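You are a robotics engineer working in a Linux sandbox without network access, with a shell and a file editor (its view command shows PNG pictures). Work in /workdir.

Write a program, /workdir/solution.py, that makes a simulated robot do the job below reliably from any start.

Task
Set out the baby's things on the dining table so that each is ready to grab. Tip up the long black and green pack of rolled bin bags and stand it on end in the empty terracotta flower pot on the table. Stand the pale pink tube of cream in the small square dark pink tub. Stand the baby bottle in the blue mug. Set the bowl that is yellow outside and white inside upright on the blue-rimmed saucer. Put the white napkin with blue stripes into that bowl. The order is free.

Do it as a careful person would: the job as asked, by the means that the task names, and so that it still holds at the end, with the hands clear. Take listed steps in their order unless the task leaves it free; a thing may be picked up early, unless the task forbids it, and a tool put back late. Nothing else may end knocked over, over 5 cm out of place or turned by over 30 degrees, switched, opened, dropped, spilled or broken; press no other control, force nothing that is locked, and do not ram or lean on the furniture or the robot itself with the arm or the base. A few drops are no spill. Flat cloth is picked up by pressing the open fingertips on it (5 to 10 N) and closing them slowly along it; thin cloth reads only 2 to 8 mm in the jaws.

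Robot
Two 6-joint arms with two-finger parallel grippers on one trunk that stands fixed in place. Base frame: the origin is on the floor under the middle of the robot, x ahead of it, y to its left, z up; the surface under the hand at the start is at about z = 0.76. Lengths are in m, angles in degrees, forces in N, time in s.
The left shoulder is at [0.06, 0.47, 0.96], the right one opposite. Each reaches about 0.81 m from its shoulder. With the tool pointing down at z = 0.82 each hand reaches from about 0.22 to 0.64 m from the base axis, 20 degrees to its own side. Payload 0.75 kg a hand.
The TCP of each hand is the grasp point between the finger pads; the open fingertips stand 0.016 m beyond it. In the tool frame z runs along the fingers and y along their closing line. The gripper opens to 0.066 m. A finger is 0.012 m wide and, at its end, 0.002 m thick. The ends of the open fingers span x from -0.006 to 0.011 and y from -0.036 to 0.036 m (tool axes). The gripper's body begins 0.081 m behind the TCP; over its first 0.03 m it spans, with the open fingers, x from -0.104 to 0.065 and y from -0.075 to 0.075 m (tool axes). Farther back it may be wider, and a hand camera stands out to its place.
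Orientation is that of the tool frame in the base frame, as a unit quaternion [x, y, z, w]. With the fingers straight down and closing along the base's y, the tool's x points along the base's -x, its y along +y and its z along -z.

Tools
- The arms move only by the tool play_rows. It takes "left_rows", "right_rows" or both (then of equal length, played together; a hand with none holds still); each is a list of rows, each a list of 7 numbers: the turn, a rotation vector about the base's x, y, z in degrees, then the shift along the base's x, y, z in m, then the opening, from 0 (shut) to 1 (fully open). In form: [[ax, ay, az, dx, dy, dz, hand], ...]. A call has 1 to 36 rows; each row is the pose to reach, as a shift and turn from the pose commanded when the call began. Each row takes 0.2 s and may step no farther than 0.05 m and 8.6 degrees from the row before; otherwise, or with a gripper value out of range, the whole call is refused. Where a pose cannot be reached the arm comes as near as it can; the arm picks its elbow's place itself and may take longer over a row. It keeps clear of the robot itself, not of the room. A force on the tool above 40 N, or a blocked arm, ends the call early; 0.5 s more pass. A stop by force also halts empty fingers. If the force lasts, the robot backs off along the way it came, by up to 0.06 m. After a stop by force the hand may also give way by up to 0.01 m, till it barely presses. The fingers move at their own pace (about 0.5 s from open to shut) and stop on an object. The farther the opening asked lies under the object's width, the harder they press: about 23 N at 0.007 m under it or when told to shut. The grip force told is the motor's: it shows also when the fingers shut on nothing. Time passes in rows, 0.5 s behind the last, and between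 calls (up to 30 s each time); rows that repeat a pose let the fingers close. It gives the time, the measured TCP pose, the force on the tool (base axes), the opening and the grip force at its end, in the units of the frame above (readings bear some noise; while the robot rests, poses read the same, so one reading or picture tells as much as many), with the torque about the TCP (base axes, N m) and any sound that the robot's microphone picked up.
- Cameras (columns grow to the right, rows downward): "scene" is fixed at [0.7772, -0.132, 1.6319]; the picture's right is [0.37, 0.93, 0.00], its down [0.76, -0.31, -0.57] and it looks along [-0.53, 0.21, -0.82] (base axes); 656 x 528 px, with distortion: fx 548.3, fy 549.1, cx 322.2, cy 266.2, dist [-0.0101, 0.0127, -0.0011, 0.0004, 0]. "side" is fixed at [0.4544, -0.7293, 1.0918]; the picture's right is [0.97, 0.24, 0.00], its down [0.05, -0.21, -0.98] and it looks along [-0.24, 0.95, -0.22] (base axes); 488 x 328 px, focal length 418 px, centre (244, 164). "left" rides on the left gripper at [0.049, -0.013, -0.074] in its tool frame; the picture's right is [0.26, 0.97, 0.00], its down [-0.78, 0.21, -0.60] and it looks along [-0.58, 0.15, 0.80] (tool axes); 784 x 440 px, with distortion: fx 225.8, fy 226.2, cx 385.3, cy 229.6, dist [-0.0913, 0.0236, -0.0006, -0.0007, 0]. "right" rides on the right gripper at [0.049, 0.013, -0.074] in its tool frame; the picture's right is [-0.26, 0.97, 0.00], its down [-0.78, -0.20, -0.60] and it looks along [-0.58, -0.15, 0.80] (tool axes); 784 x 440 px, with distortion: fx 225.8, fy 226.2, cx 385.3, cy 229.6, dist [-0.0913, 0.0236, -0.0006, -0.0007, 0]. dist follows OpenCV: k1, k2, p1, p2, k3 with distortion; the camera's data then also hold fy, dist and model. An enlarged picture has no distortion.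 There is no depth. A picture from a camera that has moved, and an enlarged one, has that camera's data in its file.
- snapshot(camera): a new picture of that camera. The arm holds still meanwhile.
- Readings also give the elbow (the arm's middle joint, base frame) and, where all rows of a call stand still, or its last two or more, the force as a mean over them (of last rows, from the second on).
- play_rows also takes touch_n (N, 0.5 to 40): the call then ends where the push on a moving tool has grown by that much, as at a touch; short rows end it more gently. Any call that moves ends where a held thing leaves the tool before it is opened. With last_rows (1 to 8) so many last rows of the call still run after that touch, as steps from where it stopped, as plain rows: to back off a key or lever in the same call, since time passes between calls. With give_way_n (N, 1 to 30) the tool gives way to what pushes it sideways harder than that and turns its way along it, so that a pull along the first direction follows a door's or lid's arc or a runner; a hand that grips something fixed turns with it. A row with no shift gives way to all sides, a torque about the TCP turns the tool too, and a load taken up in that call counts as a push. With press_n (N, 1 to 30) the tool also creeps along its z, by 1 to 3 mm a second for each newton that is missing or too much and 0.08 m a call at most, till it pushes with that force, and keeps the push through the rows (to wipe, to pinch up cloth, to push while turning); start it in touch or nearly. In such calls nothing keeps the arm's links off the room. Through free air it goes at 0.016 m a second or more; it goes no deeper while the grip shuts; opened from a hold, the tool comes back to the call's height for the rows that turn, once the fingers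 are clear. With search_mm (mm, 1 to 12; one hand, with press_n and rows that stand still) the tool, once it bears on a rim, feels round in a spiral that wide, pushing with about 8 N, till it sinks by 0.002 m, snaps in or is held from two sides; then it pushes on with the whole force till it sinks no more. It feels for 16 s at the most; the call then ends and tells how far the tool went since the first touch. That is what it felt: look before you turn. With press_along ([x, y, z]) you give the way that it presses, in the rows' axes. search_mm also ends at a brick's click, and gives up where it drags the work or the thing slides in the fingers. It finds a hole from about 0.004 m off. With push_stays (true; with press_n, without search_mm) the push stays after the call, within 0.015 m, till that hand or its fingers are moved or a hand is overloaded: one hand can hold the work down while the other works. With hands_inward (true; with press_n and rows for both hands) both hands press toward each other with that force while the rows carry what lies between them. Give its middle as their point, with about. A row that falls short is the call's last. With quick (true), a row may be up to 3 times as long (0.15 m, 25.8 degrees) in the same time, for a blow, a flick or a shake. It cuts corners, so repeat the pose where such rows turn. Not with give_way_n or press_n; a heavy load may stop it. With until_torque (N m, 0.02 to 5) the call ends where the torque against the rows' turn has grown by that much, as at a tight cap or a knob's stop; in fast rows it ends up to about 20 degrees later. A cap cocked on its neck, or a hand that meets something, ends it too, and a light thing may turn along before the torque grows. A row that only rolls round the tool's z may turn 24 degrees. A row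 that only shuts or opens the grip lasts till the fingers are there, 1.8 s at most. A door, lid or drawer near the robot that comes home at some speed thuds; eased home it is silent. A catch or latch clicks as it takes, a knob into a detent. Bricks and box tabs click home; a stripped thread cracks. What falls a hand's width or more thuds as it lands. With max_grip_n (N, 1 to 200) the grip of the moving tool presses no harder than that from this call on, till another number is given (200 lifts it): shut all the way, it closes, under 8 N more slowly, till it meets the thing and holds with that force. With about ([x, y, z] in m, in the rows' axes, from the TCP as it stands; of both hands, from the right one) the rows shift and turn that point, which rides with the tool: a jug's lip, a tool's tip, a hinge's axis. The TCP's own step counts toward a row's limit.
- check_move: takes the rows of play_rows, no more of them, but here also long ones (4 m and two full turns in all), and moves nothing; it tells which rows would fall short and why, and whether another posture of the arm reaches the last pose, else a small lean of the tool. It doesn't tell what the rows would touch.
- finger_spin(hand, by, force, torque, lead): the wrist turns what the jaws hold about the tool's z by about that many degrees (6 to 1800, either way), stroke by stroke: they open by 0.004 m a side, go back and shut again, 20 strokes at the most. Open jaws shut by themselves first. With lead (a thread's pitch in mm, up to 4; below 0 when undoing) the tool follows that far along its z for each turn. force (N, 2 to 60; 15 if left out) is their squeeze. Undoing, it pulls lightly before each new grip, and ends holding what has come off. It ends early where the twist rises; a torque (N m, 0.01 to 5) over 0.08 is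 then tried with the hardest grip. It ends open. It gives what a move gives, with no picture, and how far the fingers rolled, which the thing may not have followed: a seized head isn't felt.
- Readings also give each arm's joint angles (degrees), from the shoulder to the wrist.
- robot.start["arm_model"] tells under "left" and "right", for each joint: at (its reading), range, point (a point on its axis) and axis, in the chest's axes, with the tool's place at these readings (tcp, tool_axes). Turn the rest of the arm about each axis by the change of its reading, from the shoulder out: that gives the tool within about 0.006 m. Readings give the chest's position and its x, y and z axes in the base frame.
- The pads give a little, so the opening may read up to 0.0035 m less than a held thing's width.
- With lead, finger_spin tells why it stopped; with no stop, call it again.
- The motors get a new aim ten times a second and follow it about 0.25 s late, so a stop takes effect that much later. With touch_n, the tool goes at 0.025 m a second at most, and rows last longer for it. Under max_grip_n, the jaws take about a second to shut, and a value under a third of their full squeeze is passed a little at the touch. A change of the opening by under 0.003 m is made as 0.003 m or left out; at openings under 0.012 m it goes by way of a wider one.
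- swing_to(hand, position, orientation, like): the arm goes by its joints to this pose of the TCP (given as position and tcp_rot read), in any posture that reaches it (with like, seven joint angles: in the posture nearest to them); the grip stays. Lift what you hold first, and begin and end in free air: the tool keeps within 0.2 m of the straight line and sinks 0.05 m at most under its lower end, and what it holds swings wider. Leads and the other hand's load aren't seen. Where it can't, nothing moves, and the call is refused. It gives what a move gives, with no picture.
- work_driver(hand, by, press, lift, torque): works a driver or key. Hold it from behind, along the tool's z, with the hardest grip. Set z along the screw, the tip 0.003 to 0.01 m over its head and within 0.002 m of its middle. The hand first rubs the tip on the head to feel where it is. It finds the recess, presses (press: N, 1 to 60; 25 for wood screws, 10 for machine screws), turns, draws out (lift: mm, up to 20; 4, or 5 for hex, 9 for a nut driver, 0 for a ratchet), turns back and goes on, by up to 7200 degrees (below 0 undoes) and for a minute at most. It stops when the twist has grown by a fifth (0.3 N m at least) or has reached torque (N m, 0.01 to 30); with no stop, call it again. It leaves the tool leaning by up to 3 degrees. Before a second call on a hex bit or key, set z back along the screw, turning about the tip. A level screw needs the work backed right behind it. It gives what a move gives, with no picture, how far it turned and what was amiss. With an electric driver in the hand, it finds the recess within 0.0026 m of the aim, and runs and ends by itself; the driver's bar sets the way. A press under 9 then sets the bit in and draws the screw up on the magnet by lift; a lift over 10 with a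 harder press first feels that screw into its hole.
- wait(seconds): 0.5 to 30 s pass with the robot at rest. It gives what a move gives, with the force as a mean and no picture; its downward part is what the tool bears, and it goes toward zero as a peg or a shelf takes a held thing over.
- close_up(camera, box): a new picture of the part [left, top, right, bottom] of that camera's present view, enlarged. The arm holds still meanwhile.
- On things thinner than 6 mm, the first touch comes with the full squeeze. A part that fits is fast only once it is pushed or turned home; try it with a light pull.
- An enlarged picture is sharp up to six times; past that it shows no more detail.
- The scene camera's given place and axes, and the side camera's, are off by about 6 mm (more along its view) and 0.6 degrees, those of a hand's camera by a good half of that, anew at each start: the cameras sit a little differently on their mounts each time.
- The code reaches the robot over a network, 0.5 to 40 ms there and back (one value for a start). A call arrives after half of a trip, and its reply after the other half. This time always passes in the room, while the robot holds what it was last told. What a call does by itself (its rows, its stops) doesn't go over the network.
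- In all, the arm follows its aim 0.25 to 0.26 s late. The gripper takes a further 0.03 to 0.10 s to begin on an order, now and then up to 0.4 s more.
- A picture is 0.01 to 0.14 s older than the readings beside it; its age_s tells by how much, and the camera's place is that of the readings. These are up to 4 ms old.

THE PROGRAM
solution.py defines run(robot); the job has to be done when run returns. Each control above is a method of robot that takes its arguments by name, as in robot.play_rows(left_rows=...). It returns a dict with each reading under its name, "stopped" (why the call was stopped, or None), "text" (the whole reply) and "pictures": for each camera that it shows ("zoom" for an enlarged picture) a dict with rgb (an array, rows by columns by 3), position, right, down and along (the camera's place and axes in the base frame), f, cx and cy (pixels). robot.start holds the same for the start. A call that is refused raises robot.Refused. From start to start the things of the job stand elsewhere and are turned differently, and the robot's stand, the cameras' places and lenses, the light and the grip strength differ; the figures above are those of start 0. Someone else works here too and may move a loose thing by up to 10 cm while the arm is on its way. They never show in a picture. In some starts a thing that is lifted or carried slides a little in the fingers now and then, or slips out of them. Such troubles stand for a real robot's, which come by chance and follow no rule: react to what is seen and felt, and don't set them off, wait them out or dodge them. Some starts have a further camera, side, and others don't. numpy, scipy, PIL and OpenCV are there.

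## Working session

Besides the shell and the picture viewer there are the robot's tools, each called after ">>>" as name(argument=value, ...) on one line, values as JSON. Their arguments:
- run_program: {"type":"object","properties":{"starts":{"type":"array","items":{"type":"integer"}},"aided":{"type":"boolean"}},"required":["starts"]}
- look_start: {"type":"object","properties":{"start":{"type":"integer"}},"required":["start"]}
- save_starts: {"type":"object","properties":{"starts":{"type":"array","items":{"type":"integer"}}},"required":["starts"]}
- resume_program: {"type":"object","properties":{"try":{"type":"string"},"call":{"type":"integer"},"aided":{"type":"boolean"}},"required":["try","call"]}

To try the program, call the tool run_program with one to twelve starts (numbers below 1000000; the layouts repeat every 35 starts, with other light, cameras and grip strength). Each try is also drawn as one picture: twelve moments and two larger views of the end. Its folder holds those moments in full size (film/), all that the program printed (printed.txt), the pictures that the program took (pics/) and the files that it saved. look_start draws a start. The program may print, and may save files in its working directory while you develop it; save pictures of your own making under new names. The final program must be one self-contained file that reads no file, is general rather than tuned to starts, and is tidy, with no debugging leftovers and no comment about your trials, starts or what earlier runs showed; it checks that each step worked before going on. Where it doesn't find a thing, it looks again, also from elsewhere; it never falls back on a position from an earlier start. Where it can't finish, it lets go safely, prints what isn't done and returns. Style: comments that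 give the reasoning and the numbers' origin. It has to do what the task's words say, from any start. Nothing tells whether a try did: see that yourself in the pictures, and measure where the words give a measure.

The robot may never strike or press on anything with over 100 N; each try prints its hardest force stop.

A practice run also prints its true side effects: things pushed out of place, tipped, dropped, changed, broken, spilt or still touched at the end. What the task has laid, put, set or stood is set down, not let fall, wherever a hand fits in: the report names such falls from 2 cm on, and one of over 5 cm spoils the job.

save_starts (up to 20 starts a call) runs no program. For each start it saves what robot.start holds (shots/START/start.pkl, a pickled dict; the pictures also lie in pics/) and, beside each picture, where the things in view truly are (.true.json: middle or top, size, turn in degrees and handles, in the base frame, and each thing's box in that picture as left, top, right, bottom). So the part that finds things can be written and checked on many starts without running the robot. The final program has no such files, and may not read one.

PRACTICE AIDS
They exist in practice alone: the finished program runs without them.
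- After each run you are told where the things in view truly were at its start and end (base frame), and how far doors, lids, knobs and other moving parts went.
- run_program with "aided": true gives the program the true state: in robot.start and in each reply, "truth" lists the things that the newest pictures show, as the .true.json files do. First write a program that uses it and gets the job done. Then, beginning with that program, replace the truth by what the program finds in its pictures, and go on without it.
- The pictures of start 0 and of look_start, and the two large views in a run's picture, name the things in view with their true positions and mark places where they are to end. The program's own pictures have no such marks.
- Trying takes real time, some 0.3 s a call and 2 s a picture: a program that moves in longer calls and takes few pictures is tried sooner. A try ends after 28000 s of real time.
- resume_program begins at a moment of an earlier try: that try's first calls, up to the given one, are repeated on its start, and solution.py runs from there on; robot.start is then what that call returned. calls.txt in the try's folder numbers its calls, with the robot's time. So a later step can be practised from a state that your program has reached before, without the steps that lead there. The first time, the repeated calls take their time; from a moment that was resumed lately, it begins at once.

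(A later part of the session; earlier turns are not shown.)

```bash
cd /workdir && ls && wc -l src/*.py && cat build.sh && cat src/f_job.py
```

```text
build.sh
dev
pics
runs
shots
solution.py
src
src_v0
src_v1
src_v2
src_v3
src_v4
start0
view
  170 src/a_shapes.py
  393 src/b_view.py
  160 src/c_arm.py
  276 src/d_plan.py
  204 src/e_world.py
  409 src/f_job.py
 1612 total
#!/bin/bash
cd /workdir
if [ "$1" = final ]; then cat src/[a-z]_*.py > solution.py; else cat src/[a-z]_*.py $1 dev/debug.py > solution.py; fi
python3 -c "import ast;ast.parse(open('solution.py').read())" && wc -l solution.py


# ------------------------------------------------------------------ the job

# An idle hand waits over the base plate, out of the other arm's way and of the cameras' view of the table.
REST = {side: Pose((0.17, 0.32 * sign, 1.06), turn("z", -40 * sign) @ DOWN) for side, sign in (("left", 1), ("right", -1))}
# Places to look from for a thing that is not found; they are above anything on the table.
LOOKOUTS = [(side, Pose((x, y, 1.04), turn("z", yaw) @ DOWN)) for side, x, y, yaw in (
    ("left", 0.19, 0.16, -10), ("right", 0.20, -0.12, 10), ("left", 0.33, 0.34, -20), ("right", 0.36, -0.05, 30))]
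# From here a hand's camera has the middle of the table behind the fingers.
BACKDROP = {"left": Pose((0.22, 0.22, 1.04), turn("z", 10) @ DOWN), "right": Pose((0.22, -0.07, 1.04), turn("z", 20) @ DOWN)}
# What the opening reads with the thing in the fingers; shut on nothing it reads under EMPTY.
GRIP_WIDTH = {"tube": (0.015, 0.05), "bottle": (0.04, 0.059), "pack": (0.035, 0.058), "bowl": (0.0012, 0.02)}
EMPTY = 0.0005
LIGHT_GRIP = 9          # N: holds the pack's weight several times over, but lets it swing
NAPKIN_HANGS = 0.33     # a fold or two open as it is lifted, and it hangs up to 0.25 m; the bowl's rim adds 0.07
TRIES = 5


def attempt(step, *arguments):
    """Run a step; returns whether it went through."""
    try:
        step(*arguments)
    except Trouble as trouble:
        print("Trouble:", trouble)
        return False
    return True


def held_by(world, arm):
    return [thing for thing in world.all() if thing.carrier is arm]


def travel(world, arm, goal):
    """Take the hand, and what it holds, to a pose along a clear route."""
    load = held_by(world, arm)
    room = Room([thing for thing in world.all() if thing not in load])
    points = np.vstack([hand_skin(arm.width if load else max(arm.width, arm.opening * WIDEST))]
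                       + [thing.place.apply(SKINS[thing.name]) for thing in load])
    arm.follow(plan_route(arm.name, arm.pose, goal, room, points)[1], 0.02 if load else 0.03)


def rest(world, arm):
    if arm.miss(REST[arm.name]) > 0.05:
        arm.opening = 1.0
        travel(world, arm, REST[arm.name])


def use(world, side):
    """The arm on that side, once the other one is out of its way."""
    rest(world, world.arms["right" if side == "left" else "left"])
    return world.arms[side]


def seat_camera(world, side):
    """Measure where the hand's camera sits; it can be 10 mm from where it is said to."""
    arm, pictures = use(world, side), [world.robot.start["pictures"][side]]
    for pose in [BACKDROP[side]] + [pose for each, pose in LOOKOUTS if each == side]:
        attempt(travel, world, arm, pose)
        pictures.append(world.robot.snapshot(camera=side)["pictures"][side])
        mount, share = true_mount(pictures, arm.mount)
        if share > 0.85:
            break
    arm.mount = mount


def look_around(world, satisfied):
    for side, pose in LOOKOUTS:
        if not satisfied():
            arm = use(world, side)
            travel(world, arm, pose)
            world.look(arm)


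def require(world, *names):
    """Look for whatever is missing, as it may be in the way; the named things cannot be done without."""
    look_around(world, lambda: not world.missing())
    for name in set(names) & set(world.missing()):
        raise Trouble("the %s is not found" % name)


def reach(world, thing, plan):
    """Bring the open hand round the thing, looking on the way. False if the plan no longer holds."""
    arm, planned, moves = use(world, plan.side), plan.grasp(thing), world.moves
    travel(world, arm, within_reach(planned.backed(STAND_OFF).shifted(LIFT * UP), arm.name))
    arm.opening = plan.width / WIDEST       # only now: at first the fingers may still be round what they let go
    for distance in (STAND_OFF, STAND_OFF / 2, 0):
        world.look(arm, thing.name)
        if world.moves > moves or apart(planned, plan.grasp(thing)) > 0.025:
            if not distance:
                arm.go(arm.pose.backed(STAND_OFF / 2))
            return False
        if distance:
            arm.go(plan.grasp(thing).backed(distance))
    # Fingertips that come to the table stop the move, but may well be near enough by then.
    attempt(arm.go, plan.grasp(thing), 0.012, 5)
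    if arm.miss(plan.grasp(thing)) > 0.008:
        raise Trouble("the hand did not get to the " + thing.name)
    return True


def grip(arm, name, force):
    arm.set_width(0, max_grip_n=force)
    low, high = GRIP_WIDTH[name]
    if not low < arm.width < high:
        raise Trouble("the fingers did not close on the " + name)


def check_hold(arm, name):
    if arm.width < EMPTY:
        raise Slip("the %s is not in the fingers" % name)


def release(world, arm, thing, width, carrier=None):
    arm.set_width(width)
    thing.hand_to(carrier)
    world.doubt.reset(thing, thing.leeway(6))
    arm.go(arm.pose.backed(STAND_OFF))
    world.look(arm, thing.name)


def draw_out(world, thing, plan, goal):
    """Slide a lying thing to where the fingers can get round it."""
    arm, step = world.arms[plan.side], plan.grasp(thing).step_to(goal)
    if reach(world, thing, plan):
        grip(arm, thing.name, min(JOBS[thing.name][2], 15))
        start = arm.pose
        arm.go(plan.grasp(thing).stepped(step).shifted(0.001 * UP), 0.006, tries=2)
        step = start.step_to(arm.pose) * [0, 0, 1, 1, 1, 0]
        thing.place = start.stepped(step) * start.inv() * thing.pose
        release(world, arm, thing, plan.width)


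def approach(world, name, tried):
    """Plan how to take the thing and bring the hand round it. Plans that were tried before are avoided."""
    drags = []
    for _ in range(7):
        thing, holder, room = world.things[name], world.things[JOBS[name][0]], Room(world.all(name))
        plan = plan_move(thing, holder, room, tried)
        if thing.lying and plan.cost > 25 and len(drags) < 3:
            drag, goal = plan_drag(thing, room, world.table, drags)
            if drag.cost + 10 < plan.cost and apart(drag.grasp(thing), goal) > 0.005:
                drags.append(drag)
                draw_out(world, thing, drag, goal)
                continue
        if plan.cost > TOO_TIGHT:
            raise Trouble("there is no room to take the " + name)
        tried.append(plan)
        if reach(world, thing, plan):
            return plan
        tried.pop()
    raise Trouble("the %s does not stay in place" % name)


def lift(world, arm, thing):
    """Raise a held thing off the table, or right out of its holder if it is in that."""
    holder = world.things[JOBS[thing.name][0]]
    foot = min(thing.pose.apply(SKINS[thing.name]), key=lambda point: point[2]) - holder.pose.p
    rise = max(LIFT, (HEIGHT[holder.name] + 0.02 - foot[2]) * (np.hypot(*foot[:2]) < 0.05))
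    arm.go(within_reach(arm.pose.shifted(rise * UP), arm.name), 0.01)


def set_down(world, thing, plan):
    """Carry the thing over its holder, line it up by eye, lower it and let go."""
    name, arm = thing.name, world.arms[plan.side]
    holder, hover = world.things[JOBS[name][0]], hover_height(name)

    def goal(seat, height=0.0):
        return (holder.pose * seat * (thing.place * plan.footing).inv()).shifted(height * UP)

    def above(seat):
        return (arm.pose.p - goal(seat).p)[2]

    def off(seat):
        """How far the foot is from over its seat, and half a millimetre more for each degree of wrong lean."""
        step = (thing.pose * plan.footing).step_to(holder.pose * seat)
        return np.linalg.norm(step[3:5]) + 0.03 * np.linalg.norm(step[:3])

    seat, entered = None, max(hover - 0.035, 0.01)
    for repeat in range(9):
        # A thing with play in its holder need not be exact, and the pictures are less sure once its foot is hidden.
        leeway = max(0.008, PLAY[name][0] * (0.25 + 0.04 * repeat))
        check_hold(arm, name)
        world.look(arm, name, *[holder.name] * (seat is not None))
        if seat is None or off(seat) > 0.025:
            goals = goal(seats(name))
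            cost = Room(world.all(name)).visit_cost(arm.name, goals, hand_skin(plan.width), hover)
            if cost.min() > TOO_TIGHT:
                raise Trouble("the %s cannot be set down as it is held" % name)
            seat = seats(name)[np.argmin(cost + 0.5 * abs(joints(goals, arm.name) - arm.q).max(1))]
            travel(world, arm, goal(seat, hover))
        elif off(seat) < leeway and above(seat) < entered + 0.008:
            break
        else:
            # In stages, so that a thing that did land on the rim is not pressed on it: over the rim, just inside.
            arm.go(goal(seat, entered if off(seat) < 0.6 * leeway else hover - 0.008), 0.008, tries=2)
    else:
        raise Trouble("the %s would not line up with the %s" % (name, holder.name))
    arm.go(goal(seat, 0.004), 0.008)
    arm.go(goal(seat, -0.003), 0.004, tries=2)
    check_hold(arm, name)
    if above(seat) > 0.012:
        raise Trouble("the %s does not go down" % name)
    release(world, arm, thing, plan.width, holder)


def put_back(world, thing, plan, path):
    """Leave a held thing on the table, the way it was raised, at the nearest place that is clear."""
    arm, room = world.arms[plan.side], Room(world.all(thing.name))
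    body = (path[-1] * thing.place).apply(SKINS[thing.name])
    path = path.shifted((TABLE - body[:, 2].min()) * UP)
    shifts = np.c_[tuple(grid(np.arange(-0.2, 0.21, 0.02), np.arange(-0.2, 0.21, 0.02), [0.0]))]
    body = (path[0] * (plan.footing * plan.taken).inv()).apply(SKINS[thing.name])
    cost = 20 * np.linalg.norm(shifts, axis=1) + room.visit_cost(arm.name, path[0].shifted(shifts), hand_skin(plan.width), LIFT)
    cost += unease(room.clearance(Pose(shifts), body[body[:, 2] > TABLE + 0.012])) + overhang(world.table, body.mean(0) + shifts)
    path = path.shifted(shifts[cost.argmin()])
    travel(world, arm, path[-1].shifted(LIFT * UP))
    arm.go(path[-1], 0.006, tries=2)
    arm.set_width(0, rows=1, max_grip_n=LIGHT_GRIP)
    arm.follow(path[::-1], 0.008)


def set_out(world, name, tried):
    """Take one of the solid things, tip it up if it lies, and stand it in its holder."""
    require(world, name, JOBS[name][0])
    if world.seated(name):
        return
    plan = approach(world, name, tried)
    arm, thing, force = world.arms[plan.side], world.things[name], JOBS[name][2]
    path, tipped = plan.raising(thing), swings(thing)
    grip(arm, name, LIGHT_GRIP if tipped else force)
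    thing.hand_to(arm)
    world.doubt.reset(thing, thing.leeway(3))
    for repeat in range(3):
        try:
            if tipped and not repeat:
                arm.follow(path, 0.01)
                arm.go(path[-1])
                thing.place = (plan.footing * plan.held).inv()
            else:
                lift(world, arm, thing)
            if tipped:
                arm.set_width(0, rows=1, max_grip_n=force)
            return set_down(world, thing, plan)
        except Trouble as trouble:
            if isinstance(trouble, Slip) or thing.carrier is not arm:
                raise
            print("Trying again:", trouble)
    put_back(world, thing, plan, path)
    raise Trouble("the %s was put back, to be taken another way" % name)


def hand_over(world, arm, place, height, across=None):
    """The easiest pose with the fingers straight down at a place, closing along `across` if that is given."""
    poses = Pose(place * [1, 1, 0] + height * UP, turn("z", YAWS) @ DOWN)
    in_bowl = "bowl" in world.things and np.linalg.norm((place - world.things["bowl"].pose.p)[:2]) < 0.03
    cost = Room(world.all("bowl", "saucer") if in_bowl else world.all()).visit_cost(arm.name, poses, hand_skin(WIDEST), 0.1)
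    cost += 0.5 * abs(joints(poses, arm.name) - arm.q).max(1)
    if across is not None:
        cost += 12 * np.linalg.norm(np.cross(poses.R[..., 1], across), axis=1)
    if cost.min() > TOO_TIGHT:
        raise Trouble("there is no room for the hand at the napkin")
    return poses[cost.argmin()]


def pinch_off_table(world, arm):
    """Gather the napkin in its middle, along its length: across its width the folds make it too stiff."""
    pose = None
    for _ in range(5):
        look_around(world, lambda: len(world.napkin()))
        cloth = world.napkin()
        if not len(cloth):
            raise Trouble("the napkin is not found")
        lengthwise = np.linalg.svd(cloth - cloth.mean(0), full_matrices=False)[2][0]
        last, pose = pose, hand_over(world, use(world, arm.name), cloth.mean(0), TABLE + 0.024, lengthwise)
        if last is not None and apart(last, pose) < 0.04:
            break
        arm.opening = 1.0
        travel(world, arm, pose.shifted(0.1 * UP))
        world.look(arm)
    else:
        raise Trouble("the napkin does not stay in place")
    arm.go(pose.shifted(0.02 * UP))
    arm.go(pose)
    # A second stroke gathers it further and catches more layers, so that it opens less when lifted.
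    for stroke in range(4):
        if stroke:
            arm.play(np.zeros((4, 6)), 1.0)
        arm.play(np.zeros((8, 6)), 1.0, press_n=8)
        arm.play(np.zeros((17, 6)), np.maximum(1 - np.arange(1, 18) / 14, 0), press_n=8, max_grip_n=200)
        if stroke and arm.width > EMPTY:
            break


def pinch_in_bowl(world, arm, toward):
    """Take hold of the folds that stand up in the bowl, with the fingertips just clear of its floor."""
    bowl = world.things["bowl"].pose.p
    arm.opening = 0.05 / WIDEST
    pose = hand_over(world, arm, bowl + 0.008 * toward, bowl[2] + 0.031, toward)
    travel(world, arm, pose.shifted(0.09 * UP))
    arm.go(pose, 0.008, tries=2)
    arm.set_width(0, rows=6, max_grip_n=200)


def inspect_bowl(world, arm):
    """Look into the bowl from above. Returns whether the napkin shows in it, and the way it hangs out, if it does."""
    for _ in range(3):
        bowl = world.things["bowl"].pose.p
        pose = hand_over(world, arm, bowl, bowl[2] + 0.04).shifted(0.18 * UP)
        arm.opening = 1.0
        travel(world, arm, pose)
        world.look(arm, "bowl")
        if np.linalg.norm(world.things["bowl"].pose.p - bowl) < 0.02:
            break
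    share, outside = world.napkin_at_bowl()
    # Stripes cover a fifth of the cloth. A corner over the rim is some 5 cm2; a flap down the outside, 30.
    inside, hangs_out = share > 0.03, np.linalg.norm(outside, axis=1).sum() > 0.0014
    world.napkin_stowed = inside and not hangs_out
    return inside, unit(outside.sum(0)) if hangs_out else np.zeros(3)


def lower_napkin(world, arm, aside):
    """Lift the pinched napkin until it hangs free, and let it down into the bowl until the pinch is near its floor."""
    arm.go(within_reach(arm.pose.shifted((TABLE + NAPKIN_HANGS - arm.pose.p[2]) * UP), arm.name), 0.02)
    for _ in range(3):
        check_hold(arm, "napkin")
        bowl = world.things["bowl"].pose.p
        pose = hand_over(world, arm, bowl, bowl[2] + 0.04)
        travel(world, arm, pose.shifted((NAPKIN_HANGS - 0.04) * UP + aside))
        world.look(arm)
        if np.linalg.norm(world.things["bowl"].pose.p - bowl) < 0.015:
            break
    check_hold(arm, "napkin")
    arm.go(pose.shifted(0.1 * UP + aside), 0.015)
    arm.go(pose.shifted(world.things["bowl"].pose.p - bowl))


def stow_napkin(world, tried):
    """Put the napkin into the bowl, or put it in anew if it hangs out."""
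    require(world, "bowl")
    arm = use(world, "left")        # that side of the table holds the napkin and the saucer
    inside, hangs_out = inspect_bowl(world, arm) if tried else (False, np.zeros(3))
    if world.napkin_stowed:
        return
    tried.append(inside and not (tried[-1] and len(world.napkin())))       # where one way failed, the other is next
    if tried[-1]:
        pinch_in_bowl(world, arm, hangs_out)
    else:
        pinch_off_table(world, arm)
    check_hold(arm, "napkin")
    taken = arm.pose
    # A part that hung out before is likely to hang to that side again, so the hand keeps to the other.
    if not attempt(lower_napkin, world, arm, -0.02 * hangs_out) and arm.width > EMPTY:
        travel(world, arm, taken.shifted(0.02 * UP))
    arm.set_width(0.04)
    arm.go(within_reach(arm.pose.shifted(0.1 * UP), arm.name))
    inspect_bowl(world, arm)


def get_clear(world, arm):
    """Open the hand and draw it back or up, whichever is freer. What it held has to be found again."""
    arm.set_width(min(max(arm.width + 0.025, arm.opening * WIDEST), WIDEST))
    room, points = Room(world.all()), hand_skin(arm.width)
    ways = [straight(arm.pose, within_reach(arm.pose.backed(back).shifted((STAND_OFF - back) * UP), arm.name))
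            for back in (STAND_OFF, STAND_OFF / 2, 0)]
    for thing in held_by(world, arm):
        world.lose(thing.name)
    arm.follow(min(ways, key=lambda way: np.minimum(room.cost(arm.name, way, points), 200).sum()), 0.01)
    arm.go(within_reach(arm.pose.shifted(STAND_OFF * UP), arm.name), 0.02)


def stand_back(world, in_trouble):
    """Take both hands to rest and look at everything."""
    for arm in world.arms.values():
        if held_by(world, arm) or in_trouble and arm.pose.p[2] < TABLE + 0.22:
            get_clear(world, arm)
    for arm in world.arms.values():
        rest(world, arm)
    for arm in world.arms.values():
        world.look(arm, *JOBS)
    world.lose_doubtful()


def run(robot):
    world = World(robot)
    for side in world.arms:
        attempt(seat_camera, world, side)
    for arm in world.arms.values():
        attempt(rest, world, arm)
    world.survey()
    tried, tries = {name: [] for name in [*JOBS, "napkin"]}, dict.fromkeys([*JOBS, "napkin"], 0)

    def pending():
        return [name for name in world.undone() if tries[name] < TRIES]

    while pending():
        # What has failed waits for the rest, which may make room for it; the napkin needs the bowl in place.
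        name = min(pending(), key=lambda each: TRIES if each == "napkin" else tries[each])
        tries[name] += 1
        if name == "napkin":
            went_through = attempt(stow_napkin, world, tried[name])
        else:
            world.napkin_stowed &= name != "bowl"
            went_through = attempt(set_out, world, name, tried[name])
        if not went_through or not pending():
            for in_trouble in (not went_through, True, True):
                if attempt(stand_back, world, in_trouble):
                    break
    print("Not done: " + ", ".join(world.undone()) if world.undone() else "All five things are set out.")
```

```bash
cd /workdir && cat src/a_shapes.py src/c_arm.py src/e_world.py
```

```text
import copy

import cv2
import numpy as np
from scipy.spatial import ConvexHull
from scipy.spatial.transform import Rotation

TABLE = 0.76                    # height of the table top (task sheet)
UP = np.array([0.0, 0.0, 1.0])


# ---------------------------------------------------------------- geometry

def rotation(vector):
    return Rotation.from_rotvec(vector.reshape(-1, 3)).as_matrix().reshape(vector.shape + (3,))


def turn(axis, degrees):
    return rotation(np.radians(degrees)[..., None] * np.eye(3)["xyz".index(axis)])


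def unit(v):
    return v / max(np.linalg.norm(v), 1e-9)


def grid(*ranges):
    return [values.ravel() for values in np.meshgrid(*ranges)]


class Pose:
    """A rigid frame, or an array of them; a * b is the frame b, given in a, seen from outside."""

    def __init__(self, p=(0, 0, 0), R=np.eye(3)):
        p, R = np.array(p, float), np.array(R, float)
        self.p, self.R = p + 0 * R[..., 0], R + 0 * p[..., None]        # one for each of the other

    def __getitem__(self, index):
        return Pose(self.p[index], self.R[index])

    def __mul__(self, other):
        return Pose((self.R @ other.p[..., None])[..., 0] + self.p, self.R @ other.R)

    def inv(self):
        return Pose(R=self.R.swapaxes(-1, -2)) * Pose(-self.p)

    def apply(self, points):
        return points @ self.R.swapaxes(-1, -2) + (self.p if self.p.ndim == 1 else self.p[..., None, :])

    def local(self, points):
        return (points - self.p) @ self.R

    def shifted(self, by):
        return Pose(self.p + by, self.R)

    def backed(self, by):
        """Moved back along its own z."""
        return self.shifted(-np.asarray(by)[..., None] * self.R[..., 2])

    def step_to(self, other):
        """Turn (rotation vector, rad) and shift that lead to the other pose, in base axes."""
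        return np.concatenate([Rotation.from_matrix(other.R @ self.R.swapaxes(-1, -2)).as_rotvec(), other.p - self.p], -1)

    def stepped(self, step):
        return Pose(self.p + step[..., 3:], rotation(step[..., :3]) @ self.R)


def stack(poses):
    return Pose([pose.p for pose in poses], [pose.R for pose in poses])


# ------------------------------------------------------------------ shapes

def rings(*profile, half=(0, 0), n=40):
    """Points of a round body from (radius, height) pairs in mm; half pulls it out to a rounded box."""
    a = (np.arange(n) + 0.5) * 2 * np.pi / n
    c, s = np.cos(a), np.sin(a)
    return np.vstack([np.c_[r * c + half[0] * np.sign(c), r * s + half[1] * np.sign(s), np.full(n, z)]
                      for r, z in profile]) / 1000


def box(x, y, z):
    """Corners of a box from three ranges in mm."""
    return np.array([[a, b, c] for a in x for b in y for c in z]) / 1000


def skin(points, spacing):
    """Points all over the surface of a convex set, about `spacing` apart."""
    shares = np.random.default_rng(0).dirichlet([0.3] * 3, 200)
    dense = (shares @ points[ConvexHull(points).simplices]).reshape(-1, 3)
    return np.vstack([points, dense[np.unique(np.round(dense / spacing), axis=0, return_index=True)[1]]])


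class Part:
    """A convex piece of a thing. Its outline in a picture is an edge with `colour` inside,
    or, for colour "line", a thin blue line."""

    def __init__(self, points, colour=None):
        self.points, self.colour = points, colour
        self.middle = points.mean(0)
        self.radius = np.linalg.norm(points - self.middle, axis=1).max()
        solid = np.ptp(points[:, 2]) > 0
        self.planes = np.unique(ConvexHull(points).equations.round(5), axis=0) if solid else None

    def distance(self, points):
        """Distance from the piece, a little too small near its corners; below 0 inside."""
        return (points @ self.planes[:, :3].T + self.planes[:, 3]).max(-1)

    def blocks(self, points, eye, grown):
        """Which of the sight lines from the points to the eye pass through the piece."""
        a = points @ self.planes[:, :3].T + self.planes[:, 3] - grown
        b = eye @ self.planes[:, :3].T + self.planes[:, 3] - grown
        t = a / np.where(a == b, 1e-12, a - b)
        enter, leave = np.where(a > 0, t, 0).max(1), np.where(b > 0, t, 1).min(1)
        return (enter < leave) & ~((a > 0) & (b > 0)).any(1)


# The pack's body: a roll that is pinched flat toward the two sealed ends.
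ROLL = np.vstack([rings((24.5, 29), (24.5, 161)) * [1.03, 1, 1], rings((24.5, 14), (24.5, 176)) * [0.1, 1, 1]])

# Sizes in mm, measured in enlarged pictures. The origin is the middle of the foot, z the axis.
SHAPES = {
    "tub": [Part(rings((5, 0), (7.5, 65), half=(29.5, 34.5), n=16), "crimson")],
    "pot": [Part(rings((59.5, 85), (59.5, 108)), "clay"), Part(rings((39.3, 0), (56, 85)), "clay")],
    "mug": [Part(rings((36, 90)), "china"), Part(rings((37.6, 90)), "line"),
            Part(rings((23.5, 0), (35.5, 26), (38.3, 90)))],
    "bowl": [Part(rings((61.3, 65.5)), "white"), Part(rings((30, 0), (47, 22), (58, 40), (65, 65)))],
    "saucer": [Part(rings((35, 0), (68, 16), (68, 18)), "white"), Part(rings((63, 18)), "line")],
    "tube": [Part(rings((1, 0), (4, 2), (6.6, 7), (6.6, 103), (4, 108), (1, 110), half=(15.5, 5.5), n=16), "pink")],
    "bottle": [Part(rings((23, 0), (26.5, 5), (26.5, 86)), "white"),
               Part(rings((24, 116), (24, 130), (22, 132)), "salmon"),
               Part(rings((15.5, 132), (5, 164), n=12))],
    "pack": [Part(ROLL, "wrapper"), Part(box((-1, 1), (-25, 25), (0, 190)), "wrapper"),
             Part(np.vstack([ROLL[ROLL[:, 1] > 0.010], box((0,), (11, 25), (0, 190))]), "green")],
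    "tissue box": [Part(box((-110, 110), (-62, 62), (0, 68)), "blue"), Part(box((-95, 95), (-35, 35), (68, 85)))],
}
HEIGHT = {name: max(part.points[:, 2].max() for part in parts) for name, parts in SHAPES.items()}
SYMMETRY = {"tub": 180, "tube": 180, "tissue box": 180, "pack": 360}     # turn that looks the same; the others are round
LYING = {"pack": (turn("y", -90), 0.026), "tube": (turn("x", 90), 0.0125), "bottle": (turn("y", -90), 0.027)}


def resting(name, lying, x, y, yaw):
    """Pose of a thing that stands or lies on the table with its middle over x, y."""
    if not lying:
        return Pose((x, y, TABLE), turn("z", yaw))
    R, height = LYING[name]
    return Pose((x, y, TABLE + height), turn("z", yaw) @ R) * Pose((0, 0, -HEIGHT[name] / 2))


# Cuts through a finger in mm: z, range of x, range of y from the gripping face.
FINGER = [(16, (-4, 7), (0, 2)), (-32, (-21, 20), (2, 24)), (-46, (-26, 29), (4, 27)), (-78, (-21, 21), (5, 28))]
FINGER_END = [(16, (-1.3, 8.5), (0.1, 2.7)), (-20, (-15.5, 15.3), (4.3, 20)), (-46, (-27, 29), (2, 28))]


def fingers(width, cuts=FINGER):
    """Both fingers in the tool frame, as convex pieces from the tip back. They taper both ways."""
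    cuts = [box(x, y, (z,)) for z, x, y in cuts]
    return [(np.vstack(pair) + [0, width / 2, 0]) * [1, side, 1] for pair in zip(cuts, cuts[1:]) for side in (-1, 1)]


WIDEST = 0.066      # full opening of the gripper
SHAPES["fingers"] = [Part(points, "black" if i < 2 else None) for i, points in enumerate(fingers(WIDEST, FINGER_END))]

# The rest of the hand in the tool frame: rail, motor, the two camera housings, wrist.
HAND_BODY = [box((-22, 22), (-76, 76), (-101, -75)), box((-38, 30), (-22, 22), (-137, -88)),
             box((-113, -38), (-22, 22), (-141, -100)), box((20, 64), (-27, 27), (-92, -71)),
             box((-38, 38), (-38, 38), (-235, -135))]

FOREARM = box((-38, 38), (-38, 38), (0, 290))
UPPER_ARM = box((-35, 85), (-50, 50), (0, 330))
PLATE_EDGE = (0.181, 0.835)     # x and z of the front edge of the black plate that the arms stand on


# --------------------------------------------------------------------- arms

# The arm as robot.start["arm_model"] describes it: waist, shoulder, elbow and a three-axis wrist.
SHOULDER = {"left": np.array([0.06, 0.47, 0.96]), "right": np.array([0.06, -0.47, 0.96])}
TO_ELBOW, TO_WRIST, TO_TCP = np.array([0.06, 0, 0.3]), 0.3, 0.2
# Joint friction reads as a force along the arm that grows as the elbow straightens: some 24 N at
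# an elbow angle of 75 degrees, 32 N at 55, and the 40 N that stop a call at about 42.
STRAINED = np.radians(50)
STRETCH, EASY_STRETCH = 0.585, 0.555        # wrist from shoulder, at elbow angles of 42 and 59 degrees
# Joint ranges in degrees, less a margin; the wrist also stays bent, away from its singular posture.
LIMITS = np.radians([(-100, 100), (-60, 64), (25, 165), (-150, 150), (14, 118), (-165, 165)]).T
# A joint starts to move only once its command leads it by this much (measured, in degrees).
FRICTION = np.radians([0.2, 0.9, 0.6, 0.1, 0.35, 0.2]) * 0.8
DOWN = np.diag([-1.0, 1.0, -1.0])       # fingers straight down, closing along y


class Trouble(Exception):
    """A step did not work out; it is taken up again from a new look."""


class Slip(Trouble):
    """What the hand held is gone."""


class Strain(Trouble):
    """A stop by force with the arm so far stretched that the joints' friction alone can cause it."""


def links(q, side):
    """Frames of the upper arm, the forearm and the tool for joint angles (..., 6)."""
    a = np.moveaxis(np.degrees(q), -1, 0)
    upper = Pose(SHOULDER[side], turn("z", a[0]) @ turn("y", a[1]))
    fore = upper * Pose(TO_ELBOW, turn("y", a[2])) * Pose(R=turn("z", a[3]))
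    return upper, fore, fore * Pose(TO_WRIST * UP, turn("y", a[4]) @ turn("z", a[5])) * Pose(TO_TCP * UP)


def joints(pose, side):
    """Joint angles for a tool pose, elbow up. Beyond its reach the arm comes out straight."""
    x, y, z = np.moveaxis(pose.backed(TO_TCP).p - SHOULDER[side], -1, 0)
    upper, crook = np.linalg.norm(TO_ELBOW), np.arctan2(TO_ELBOW[0], TO_ELBOW[2])
    bend = np.arccos(np.clip((x * x + y * y + z * z - upper ** 2 - TO_WRIST ** 2) / (2 * upper * TO_WRIST), -1, 1))
    waist, elbow = np.arctan2(y, x), bend + crook
    shoulder = np.arctan2(np.hypot(x, y), z) - np.arctan2(TO_WRIST * np.sin(bend), upper + TO_WRIST * np.cos(bend)) - crook
    M = turn("y", -np.degrees(shoulder + elbow)) @ turn("z", -np.degrees(waist)) @ pose.R
    return np.stack([waist, shoulder, elbow, np.arctan2(M[..., 1, 2], M[..., 0, 2]),
                     np.arccos(np.clip(M[..., 2, 2], -1, 1)), np.arctan2(M[..., 2, 1], -M[..., 2, 0])], -1)


def joint_margin(q):
    return np.minimum(q - LIMITS[0], LIMITS[1] - q).min(-1)


def straight(start, end, count=8):
    return start.stepped(np.linspace(0, 1, count)[:, None] * start.step_to(end))


def apart(a, b):
    """Distance between two poses; a turn counts as it shows 0.1 m from the origin."""
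    step = a.step_to(b)
    return np.hypot(0.1 * np.linalg.norm(step[:3]), np.linalg.norm(step[3:]))


class Arm(Body):
    """One arm. The hand truly lies up to 6 degrees from where it is read; that is carried as an
    offset on each joint, which the pictures of the hand's camera keep correcting."""

    def __init__(self, robot, side):
        super().__init__(None, side)
        self.robot, self.offset, self.lead = robot, np.zeros(6), np.zeros(6)
        self.opening, self.travelled = 1.0, np.zeros(6)
        self.read(robot.start)
        self.mount = self.pose.inv() * camera_pose(robot.start["pictures"][side])

    def read(self, reply):
        turned = Rotation.from_quat(reply[self.name + "_tcp_rot"]).as_matrix()
        self.q = joints(Pose(reply[self.name + "_position"], turned), self.name)
        self.width = reply[self.name + "_gripper_width"]
        self.correct(0)

    def correct(self, step):
        self.offset = self.offset + step
        self.place = links(self.q + self.offset, self.name)[2]

    def basis(self):
        return self.pose.step_to(links(self.q + self.offset + 1e-5 * np.eye(6), self.name)[2]).T / 1e-5

    def pieces(self):
        """The arm as convex point sets in the base frame."""
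        upper, fore, tool = links(self.q + self.offset, self.name)
        return [upper.apply(UPPER_ARM), fore.apply(FOREARM)] + [tool.apply(p) for p in fingers(self.width) + HAND_BODY]

    def play(self, steps, openings, **options):
        rows = np.c_[np.degrees(steps[:, :3]), steps[:, 3:], np.ones(len(steps)) * openings]
        try:
            reply = self.robot.play_rows(**{self.name + "_rows": rows.tolist()}, **options)
        except self.robot.Refused as refusal:
            raise Trouble(refusal) from None
        before = self.q
        self.read(reply)
        self.travelled += abs(self.q - before)
        self.opening = rows[-1, 6]
        if reply["stopped"] or any("out of reach" in key for key in reply):
            self.lead = np.zeros(6)
            reason = reply["stopped"] or "the %s arm fell short" % self.name
            strained = "force" in reason and self.q[2] < STRAINED + np.radians(5)
            raise (Slip if "left the tool" in reason else Strain if strained else Trouble)(reason)
        return reply

    def follow(self, path, pace):
        """Move along an array of true tool poses. A stretched arm that is stopped goes on from where it is."""
        for _ in range(3):
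            try:
                return self.drive(path, pace)
            except Strain:
                nearest = np.argmin([self.miss(pose) for pose in path[:-1]])
                path = stack([self.pose, *path[nearest + 1:]])
        self.drive(path, pace)

    def drive(self, path, pace):
        """Play the rows for a path, about `pace` metres and at most 5 degrees each."""
        way = joints(path, self.name) - self.offset
        way[0] = self.q
        steps = path[:-1].step_to(path[1:])
        turns = np.maximum(np.linalg.norm(steps[:, :3], axis=1), abs(np.diff(way, axis=0)).max(1))
        run = np.r_[0, np.cumsum(np.maximum(np.linalg.norm(steps[:, 3:], axis=1) / pace, turns / np.radians(5)) + 1e-6)]
        # One more row at each end for a soft start and stop.
        count = int(np.ceil(run[-1])) + 2
        advance = np.cumsum(np.minimum(np.minimum(np.arange(count), np.arange(count)[::-1]) + 0.5, 1.5))
        wanted = np.stack([np.interp(advance / advance[-1] * run[-1], run, angles) for angles in way.T], 1)
        # The arm's sag changes along a long way, so the last rows of one are a call of their own that makes up for it.
        cut = count - 6 if count > 16 else count
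        reached = self.q
        for part in np.array_split(wanted[:cut], -(-cut // 36)) + [wanted[cut:]] * (cut < count):
            start, last, commands = links(self.q + self.lead, self.name)[2], self.q, []
            fading = np.maximum(1 - np.arange(1, len(part) + 1) / 4, 0)[:, None] * (self.q - reached)
            reached = part[-1]
            for q in part + fading:
                # Each joint's command leads it in the way it is to go, so that friction leaves no lag.
                self.lead = self.lead + np.clip(np.clip(self.lead + 5 * (q - last), -FRICTION, FRICTION) - self.lead,
                                                -FRICTION, FRICTION)
                commands.append(q + self.lead)
                last = q
            self.play(start.step_to(links(np.array(commands), self.name)[2]), self.opening)

    def miss(self, pose):
        return apart(self.pose, pose)

    def go(self, pose, pace=0.012, tries=1):
        """Straight move. The joints stick and slip by some millimetres, so with more tries it is
        repeated until it happens to end well: within 2 mm, and 1.5 mm more for each repeat."""
        for repeat in range(tries):
            self.follow(straight(self.pose, pose), pace)
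            if self.miss(pose) < 0.002 + 0.0015 * repeat:
                break

    def set_width(self, width, rows=3, **options):
        openings = np.linspace(self.opening, width / WIDEST, rows + 1)[1:]
        return self.play(np.zeros((rows + 2, 6)), np.r_[openings, openings[-1], openings[-1]], **options)


# ------------------------------------------------------------ what is where

# Things in the order in which they are sought: those of a colour of their own first.
PLAIN, OTHERS = ["pot", "tub", "tissue box", "mug", "tube", "bottle"], ["saucer", "bowl", "pack"]
# How far from the middle of its holder's opening (m) and how far from upright (degrees) a thing can be when it is in.
PLAY = {"tube": (0.04, 35), "bottle": (0.02, 16), "pack": (0.045, 21), "bowl": (0.014, 9)}
FOUND, SURE = 0.33, 0.62        # merits; wrong places stay under the first, clear views reach the second


def swung(thing):
    """Poses that a held thing can take by swinging about the closing line and sliding down."""
    swing, slide = grid(np.arange(-60, 61, 5), [0, 0.008, 0.016, 0.024])
    poses = thing.carrier.pose * Pose(R=turn("y", swing)) * thing.place
    return poses.backed(slide * np.sign(thing.pose.R[2, 2]))


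def in_holder(name, holder):
    """Poses of a thing that stands or leans in its holder, whichever way it is turned."""
    lean, toward, yaw = grid({"pack": [0, 10, 20], "tube": [0, 15], "bottle": [0, 6], "bowl": [0]}[name],
                             np.arange(0, 360, 45), np.arange(0, SYMMETRY.get(name, 1), 30))
    keep = (lean > 0) | (toward == 0)
    return (holder.pose * Pose(JOBS[name][1] * UP, turn("z", toward) @ turn("y", lean) @ turn("z", yaw - toward)))[keep]


class World:
    """The poses of all things, cameras and hands, kept up to date from pictures."""

    def __init__(self, robot):
        self.robot, self.things, self.views = robot, {}, []
        self.moves = 0          # counts the times that a thing turned out to be elsewhere
        self.lost = {}          # things as they were when they slipped from the hand or from sight
        self.table, self.napkin_stowed = None, False
        pictures = robot.start["pictures"]
        self.arms = {side: Arm(robot, side) for side in SHOULDER}
        self.cameras = [Body(camera_pose(pictures[name]), name) for name in ("scene", "side") if name in pictures]
        # The task sheet's figures for the cameras; for the joints, what adds up to its 2 to 6 degrees.
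        self.doubt = Doubt({camera: np.diag(np.r_[np.radians([0.6] * 3), 0.005, 0.005, 0.01] ** 2) for camera in self.cameras})
        for arm in self.arms.values():
            self.doubt.reset(arm, np.diag(np.radians([1.5, 2, 2.5, 3, 3.5, 2.5]) ** 2))

    def all(self, *but):
        return [thing for name, thing in self.things.items() if name not in but]

    def missing(self):
        return [name for name in PLAIN + OTHERS if name not in self.things]

    def lose(self, name):
        self.lost[name] = self.things.pop(name)
        self.lost[name].hand_to(None)

    def undone(self):
        return [name for name in JOBS if not self.seated(name)] + ["napkin"] * (not self.napkin_stowed)

    def view(self, body):
        picture = self.robot.snapshot(camera=body.name)["pictures"][body.name]
        view = View(picture, body, body.mount if isinstance(body, Arm) else Pose())
        for arm in self.arms.values():
            for points in map(arm.pose.apply, fingers(arm.width)) if arm is body else arm.pieces():
                view.cover(points, 7 if arm is body else 3)
        return view

    def survey(self):
        """The first look: find what is plain to see from above, then line up each further camera on that."""
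        views = self.views = [self.view(body) for body in self.cameras + list(self.arms.values())]
        for name in PLAIN:
            self.seek(name, views[:1])
        for count in range(2, len(views) + 1):
            newest = views[count - 1]
            fit(views[:count], self.all(), self.all(), self.doubt, (20, 12, 6), {newest.body: aim(newest, self.all())})
        for arm in self.arms.values():
            arm.travelled = np.zeros(6)
        self.review(PLAIN)
        # The table surely reaches from its middle as far as the things on it.
        spots = np.vstack([box((350, 450), (0, 200), (0,))] + [thing.pose.apply(SKINS[thing.name]) for thing in self.all()])
        self.table = Part(np.vstack([spots * [1, 1, 0], spots * [1, 1, 0] + 2 * UP]))

    def look(self, arm, *watched):
        """Correct all poses from new pictures of the fixed cameras and of this hand's.

        The watched things are those that the hand is about to meet: they are checked more strictly."""
        for each in self.arms.values():     # the joints' offsets change with the posture
            self.doubt.widen(each, np.diag((np.radians(0.1) + 0.025 * np.minimum(each.travelled, 0.8)) ** 2))
            each.travelled = np.zeros(6)
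        for thing in self.all():
            self.doubt.widen(thing, thing.leeway(3 if thing.carrier is arm or thing.name in watched else 0.7))
        self.views = [self.view(body) for body in self.cameras + [arm]]
        fit(self.views, self.all(), self.all(), self.doubt, (22, 14, 8, 4, 2))
        self.review(watched)

    def review(self, watched):
        """Seek anew what is still missing, or does not show where it should."""
        changed = False
        for name in PLAIN + OTHERS:
            if name in self.things:
                shown = np.array([support([view], self.things[name], self.all()) for view in self.views])
                share, total = shown[shown[:, 1] > 5].T
                if not len(share) or (np.average(share, weights=total) > 0.6 if name in watched else share.max() > 0.45):
                    continue
            changed |= self.seek(name, self.views)
        if changed:
            fit(self.views, self.all(), self.all(), self.doubt, (10, 5, 2))

    def whereabouts(self, name, views):
        """The ways in which a thing can be placed, the likeliest first: each a carrier and some poses."""
        thing, holder = self.things.get(name), self.things.get(JOBS[name][0]) if name in JOBS else None
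        if thing and isinstance(thing.carrier, Arm):
            yield thing.carrier, [rough_fit(name, swung(thing)[part::4], np.zeros((1, 3)), views)[1] for part in range(4)]
            return
        if thing:
            yield thing.carrier, [thing.pose]
        last = thing or self.lost.get(name)
        if holder and last:
            yield holder, [rough_fit(name, in_holder(name, holder), square(0.02), views)[1]]
        for near in [middle(last), None] if last else [None]:
            for lying in [name == "pack"] + [True] * (name in ("tube", "bottle") and len(views) > 1):
                yield None, on_table(name, views, lying, near)

    def seek(self, name, views):
        """Search for a thing, and take it to be where it fits clearly better than at its old place."""
        thing, others, found = self.things.get(name), self.all(name), None
        score = max(FOUND, merit(views, thing, self.all()) + 0.06) if thing else FOUND
        # What was put in its holder and still shows its colour there is given up only for a clear sight of it elsewhere.
        settled = thing and thing.carrier and not absent(views, thing, self.all())
        for carrier, poses in self.whereabouts(name, views):
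            fits, candidate = best_of(name, poses, carrier, views, others)
            if fits > max(score, SURE if settled and not carrier else 0):
                if np.prod(support([view for view in views if view.steep], candidate, others + [candidate])) > 6:
                    score, found = fits, candidate
            if found and score > SURE:
                break
        if found:
            last = thing or self.lost.get(name)
            # The tube's two ends look alike; but it topples away from its foot, and the way that it leant.
            if name == "tube" and found.lying and last:
                if found.pose.R[:, 2] @ (last.pose.apply(HEIGHT[name] * UP) + middle(found) - 2 * last.pose.p) < 0:
                    found.place = found.place * end_for_end(name)
            thing = self.things.setdefault(name, found)
            self.moves += thing is found or apart(thing.pose, found.pose) > 0.01
            thing.carrier, thing.place = found.carrier, found.place
            self.doubt.reset(thing, thing.leeway(6 if thing.carrier else 25))
        return found is not None

    def lose_doubtful(self):
        """Give up the places that the newest pictures contradict, so that those things are sought from elsewhere."""
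        for thing in self.all(*[each.carrier.name for each in self.all() if each.carrier]):
            share, total = support(self.views, thing, self.all())
            if total > 20 and share < (0.3 if absent(self.views, thing, self.all()) else 0.12):
                self.lose(thing.name)

    def seated(self, name):
        """Whether the thing stands in (or on) its holder: foot down, near the middle, and steep enough."""
        holder, height, _ = JOBS[name]
        if name not in self.things or holder not in self.things or isinstance(self.things[name].carrier, Arm):
            return False
        foot = self.things[holder].pose.inv() * min(footings(self.things[name]), key=lambda end: end.p[2])
        off, lean = PLAY[name]
        at_rim = foot.apply((HEIGHT[holder] - height) * UP)
        return np.hypot(*at_rim[:2]) < off and foot.p[2] < height + 0.018 and foot.R[2, 2] > np.cos(np.radians(lean))

    def stripes(self, height, hidden_by):
        """Points of a level plane where the newest pictures show thin blue lines on white."""
        points = np.stack(np.meshgrid(np.arange(0.19, 0.72, 0.002), np.arange(-0.3, 0.6, 0.002), height), -1)[:, :, 0]
        found = np.zeros(points.shape[:2], bool)
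        for view in (view for view in self.views if view.steep):
            masked = copy.copy(view)
            masked.free = view.free.copy()
            for thing in hidden_by:
                for part in SHAPES[thing.name]:
                    masked.cover(thing.pose.apply(part.points), 3)
            uv = view.project(points)
            tone = sample(view.tone, uv)
            # A stripe is 5 mm wide and lowers both colour ratios; the tablecloth's green stitches only the first.
            ground = cv2.morphologyEx(tone[..., :2], cv2.MORPH_CLOSE, np.ones((8, 8)))
            white = (abs(ground - [0.04, 0.0]) < [0.12, 0.16]).all(2) & (tone[..., 2] > -1.1)
            line = white & (ground - tone[..., :2] > [0.07, 0.035]).all(2) & (tone[..., :2].max(2) < 0)
            line &= sample(masked.free, uv) > 0.99
            _, pieces, sizes, _ = cv2.connectedComponentsWithStats(line.astype(np.uint8))
            found |= line & (sizes[pieces, cv2.CC_STAT_AREA] >= 20)
        return points, found

    def napkin(self):
        """Points all over the napkin where it lies on the table; none if it is not seen there."""
        points, found = self.stripes(TABLE + 0.004, self.all())
        cloth = cv2.morphologyEx(found.astype(np.uint8), cv2.MORPH_CLOSE, np.ones((21, 21)))    # stripes are 31 mm apart
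        count, patches = cv2.connectedComponents(cv2.morphologyEx(cloth, cv2.MORPH_OPEN, np.ones((7, 7))))
        sizes = np.bincount(patches[found & (patches > 0)], minlength=count)
        return points[(patches == sizes.argmax()) & (sizes.max() > 100)]        # one stripe covers about 130 cells

    def napkin_at_bowl(self):
        """From the hand's picture of the bowl from above: the share of its opening that shows stripes, and the
        cloth that lies out over the rim, as level offsets from the middle, each times the area that it stands for."""
        view = self.views[-1]
        angle, radius = np.meshgrid(np.radians(np.arange(0, 360, 3)), np.arange(0.01, 0.11, 0.001))
        outward = np.stack([np.cos(angle), np.sin(angle), 0 * angle], -1)
        uv = view.project(self.things["bowl"].pose.p + HEIGHT["bowl"] * UP + radius[..., None] * outward)
        seen = sample(view.free, uv) > 0.99
        stripes = seen & (sample(view.like("stripe"), uv) > 0.5)
        # The yellow rim parts the white inside from the tablecloth's pale border, except where cloth covers it.
        pale = seen & (sample(view.like("napkin"), uv) > 0.5) & (cv2.dilate(stripes.astype(np.uint8), np.ones((33, 11))) > 0)
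        over = np.minimum.accumulate(pale | (radius < 0.06)) & (radius > 0.067)
        area = radius * np.radians(3) * 0.001
        return np.average(stripes[radius < 0.06], weights=area[radius < 0.06]), (outward * area[..., None])[over]
```

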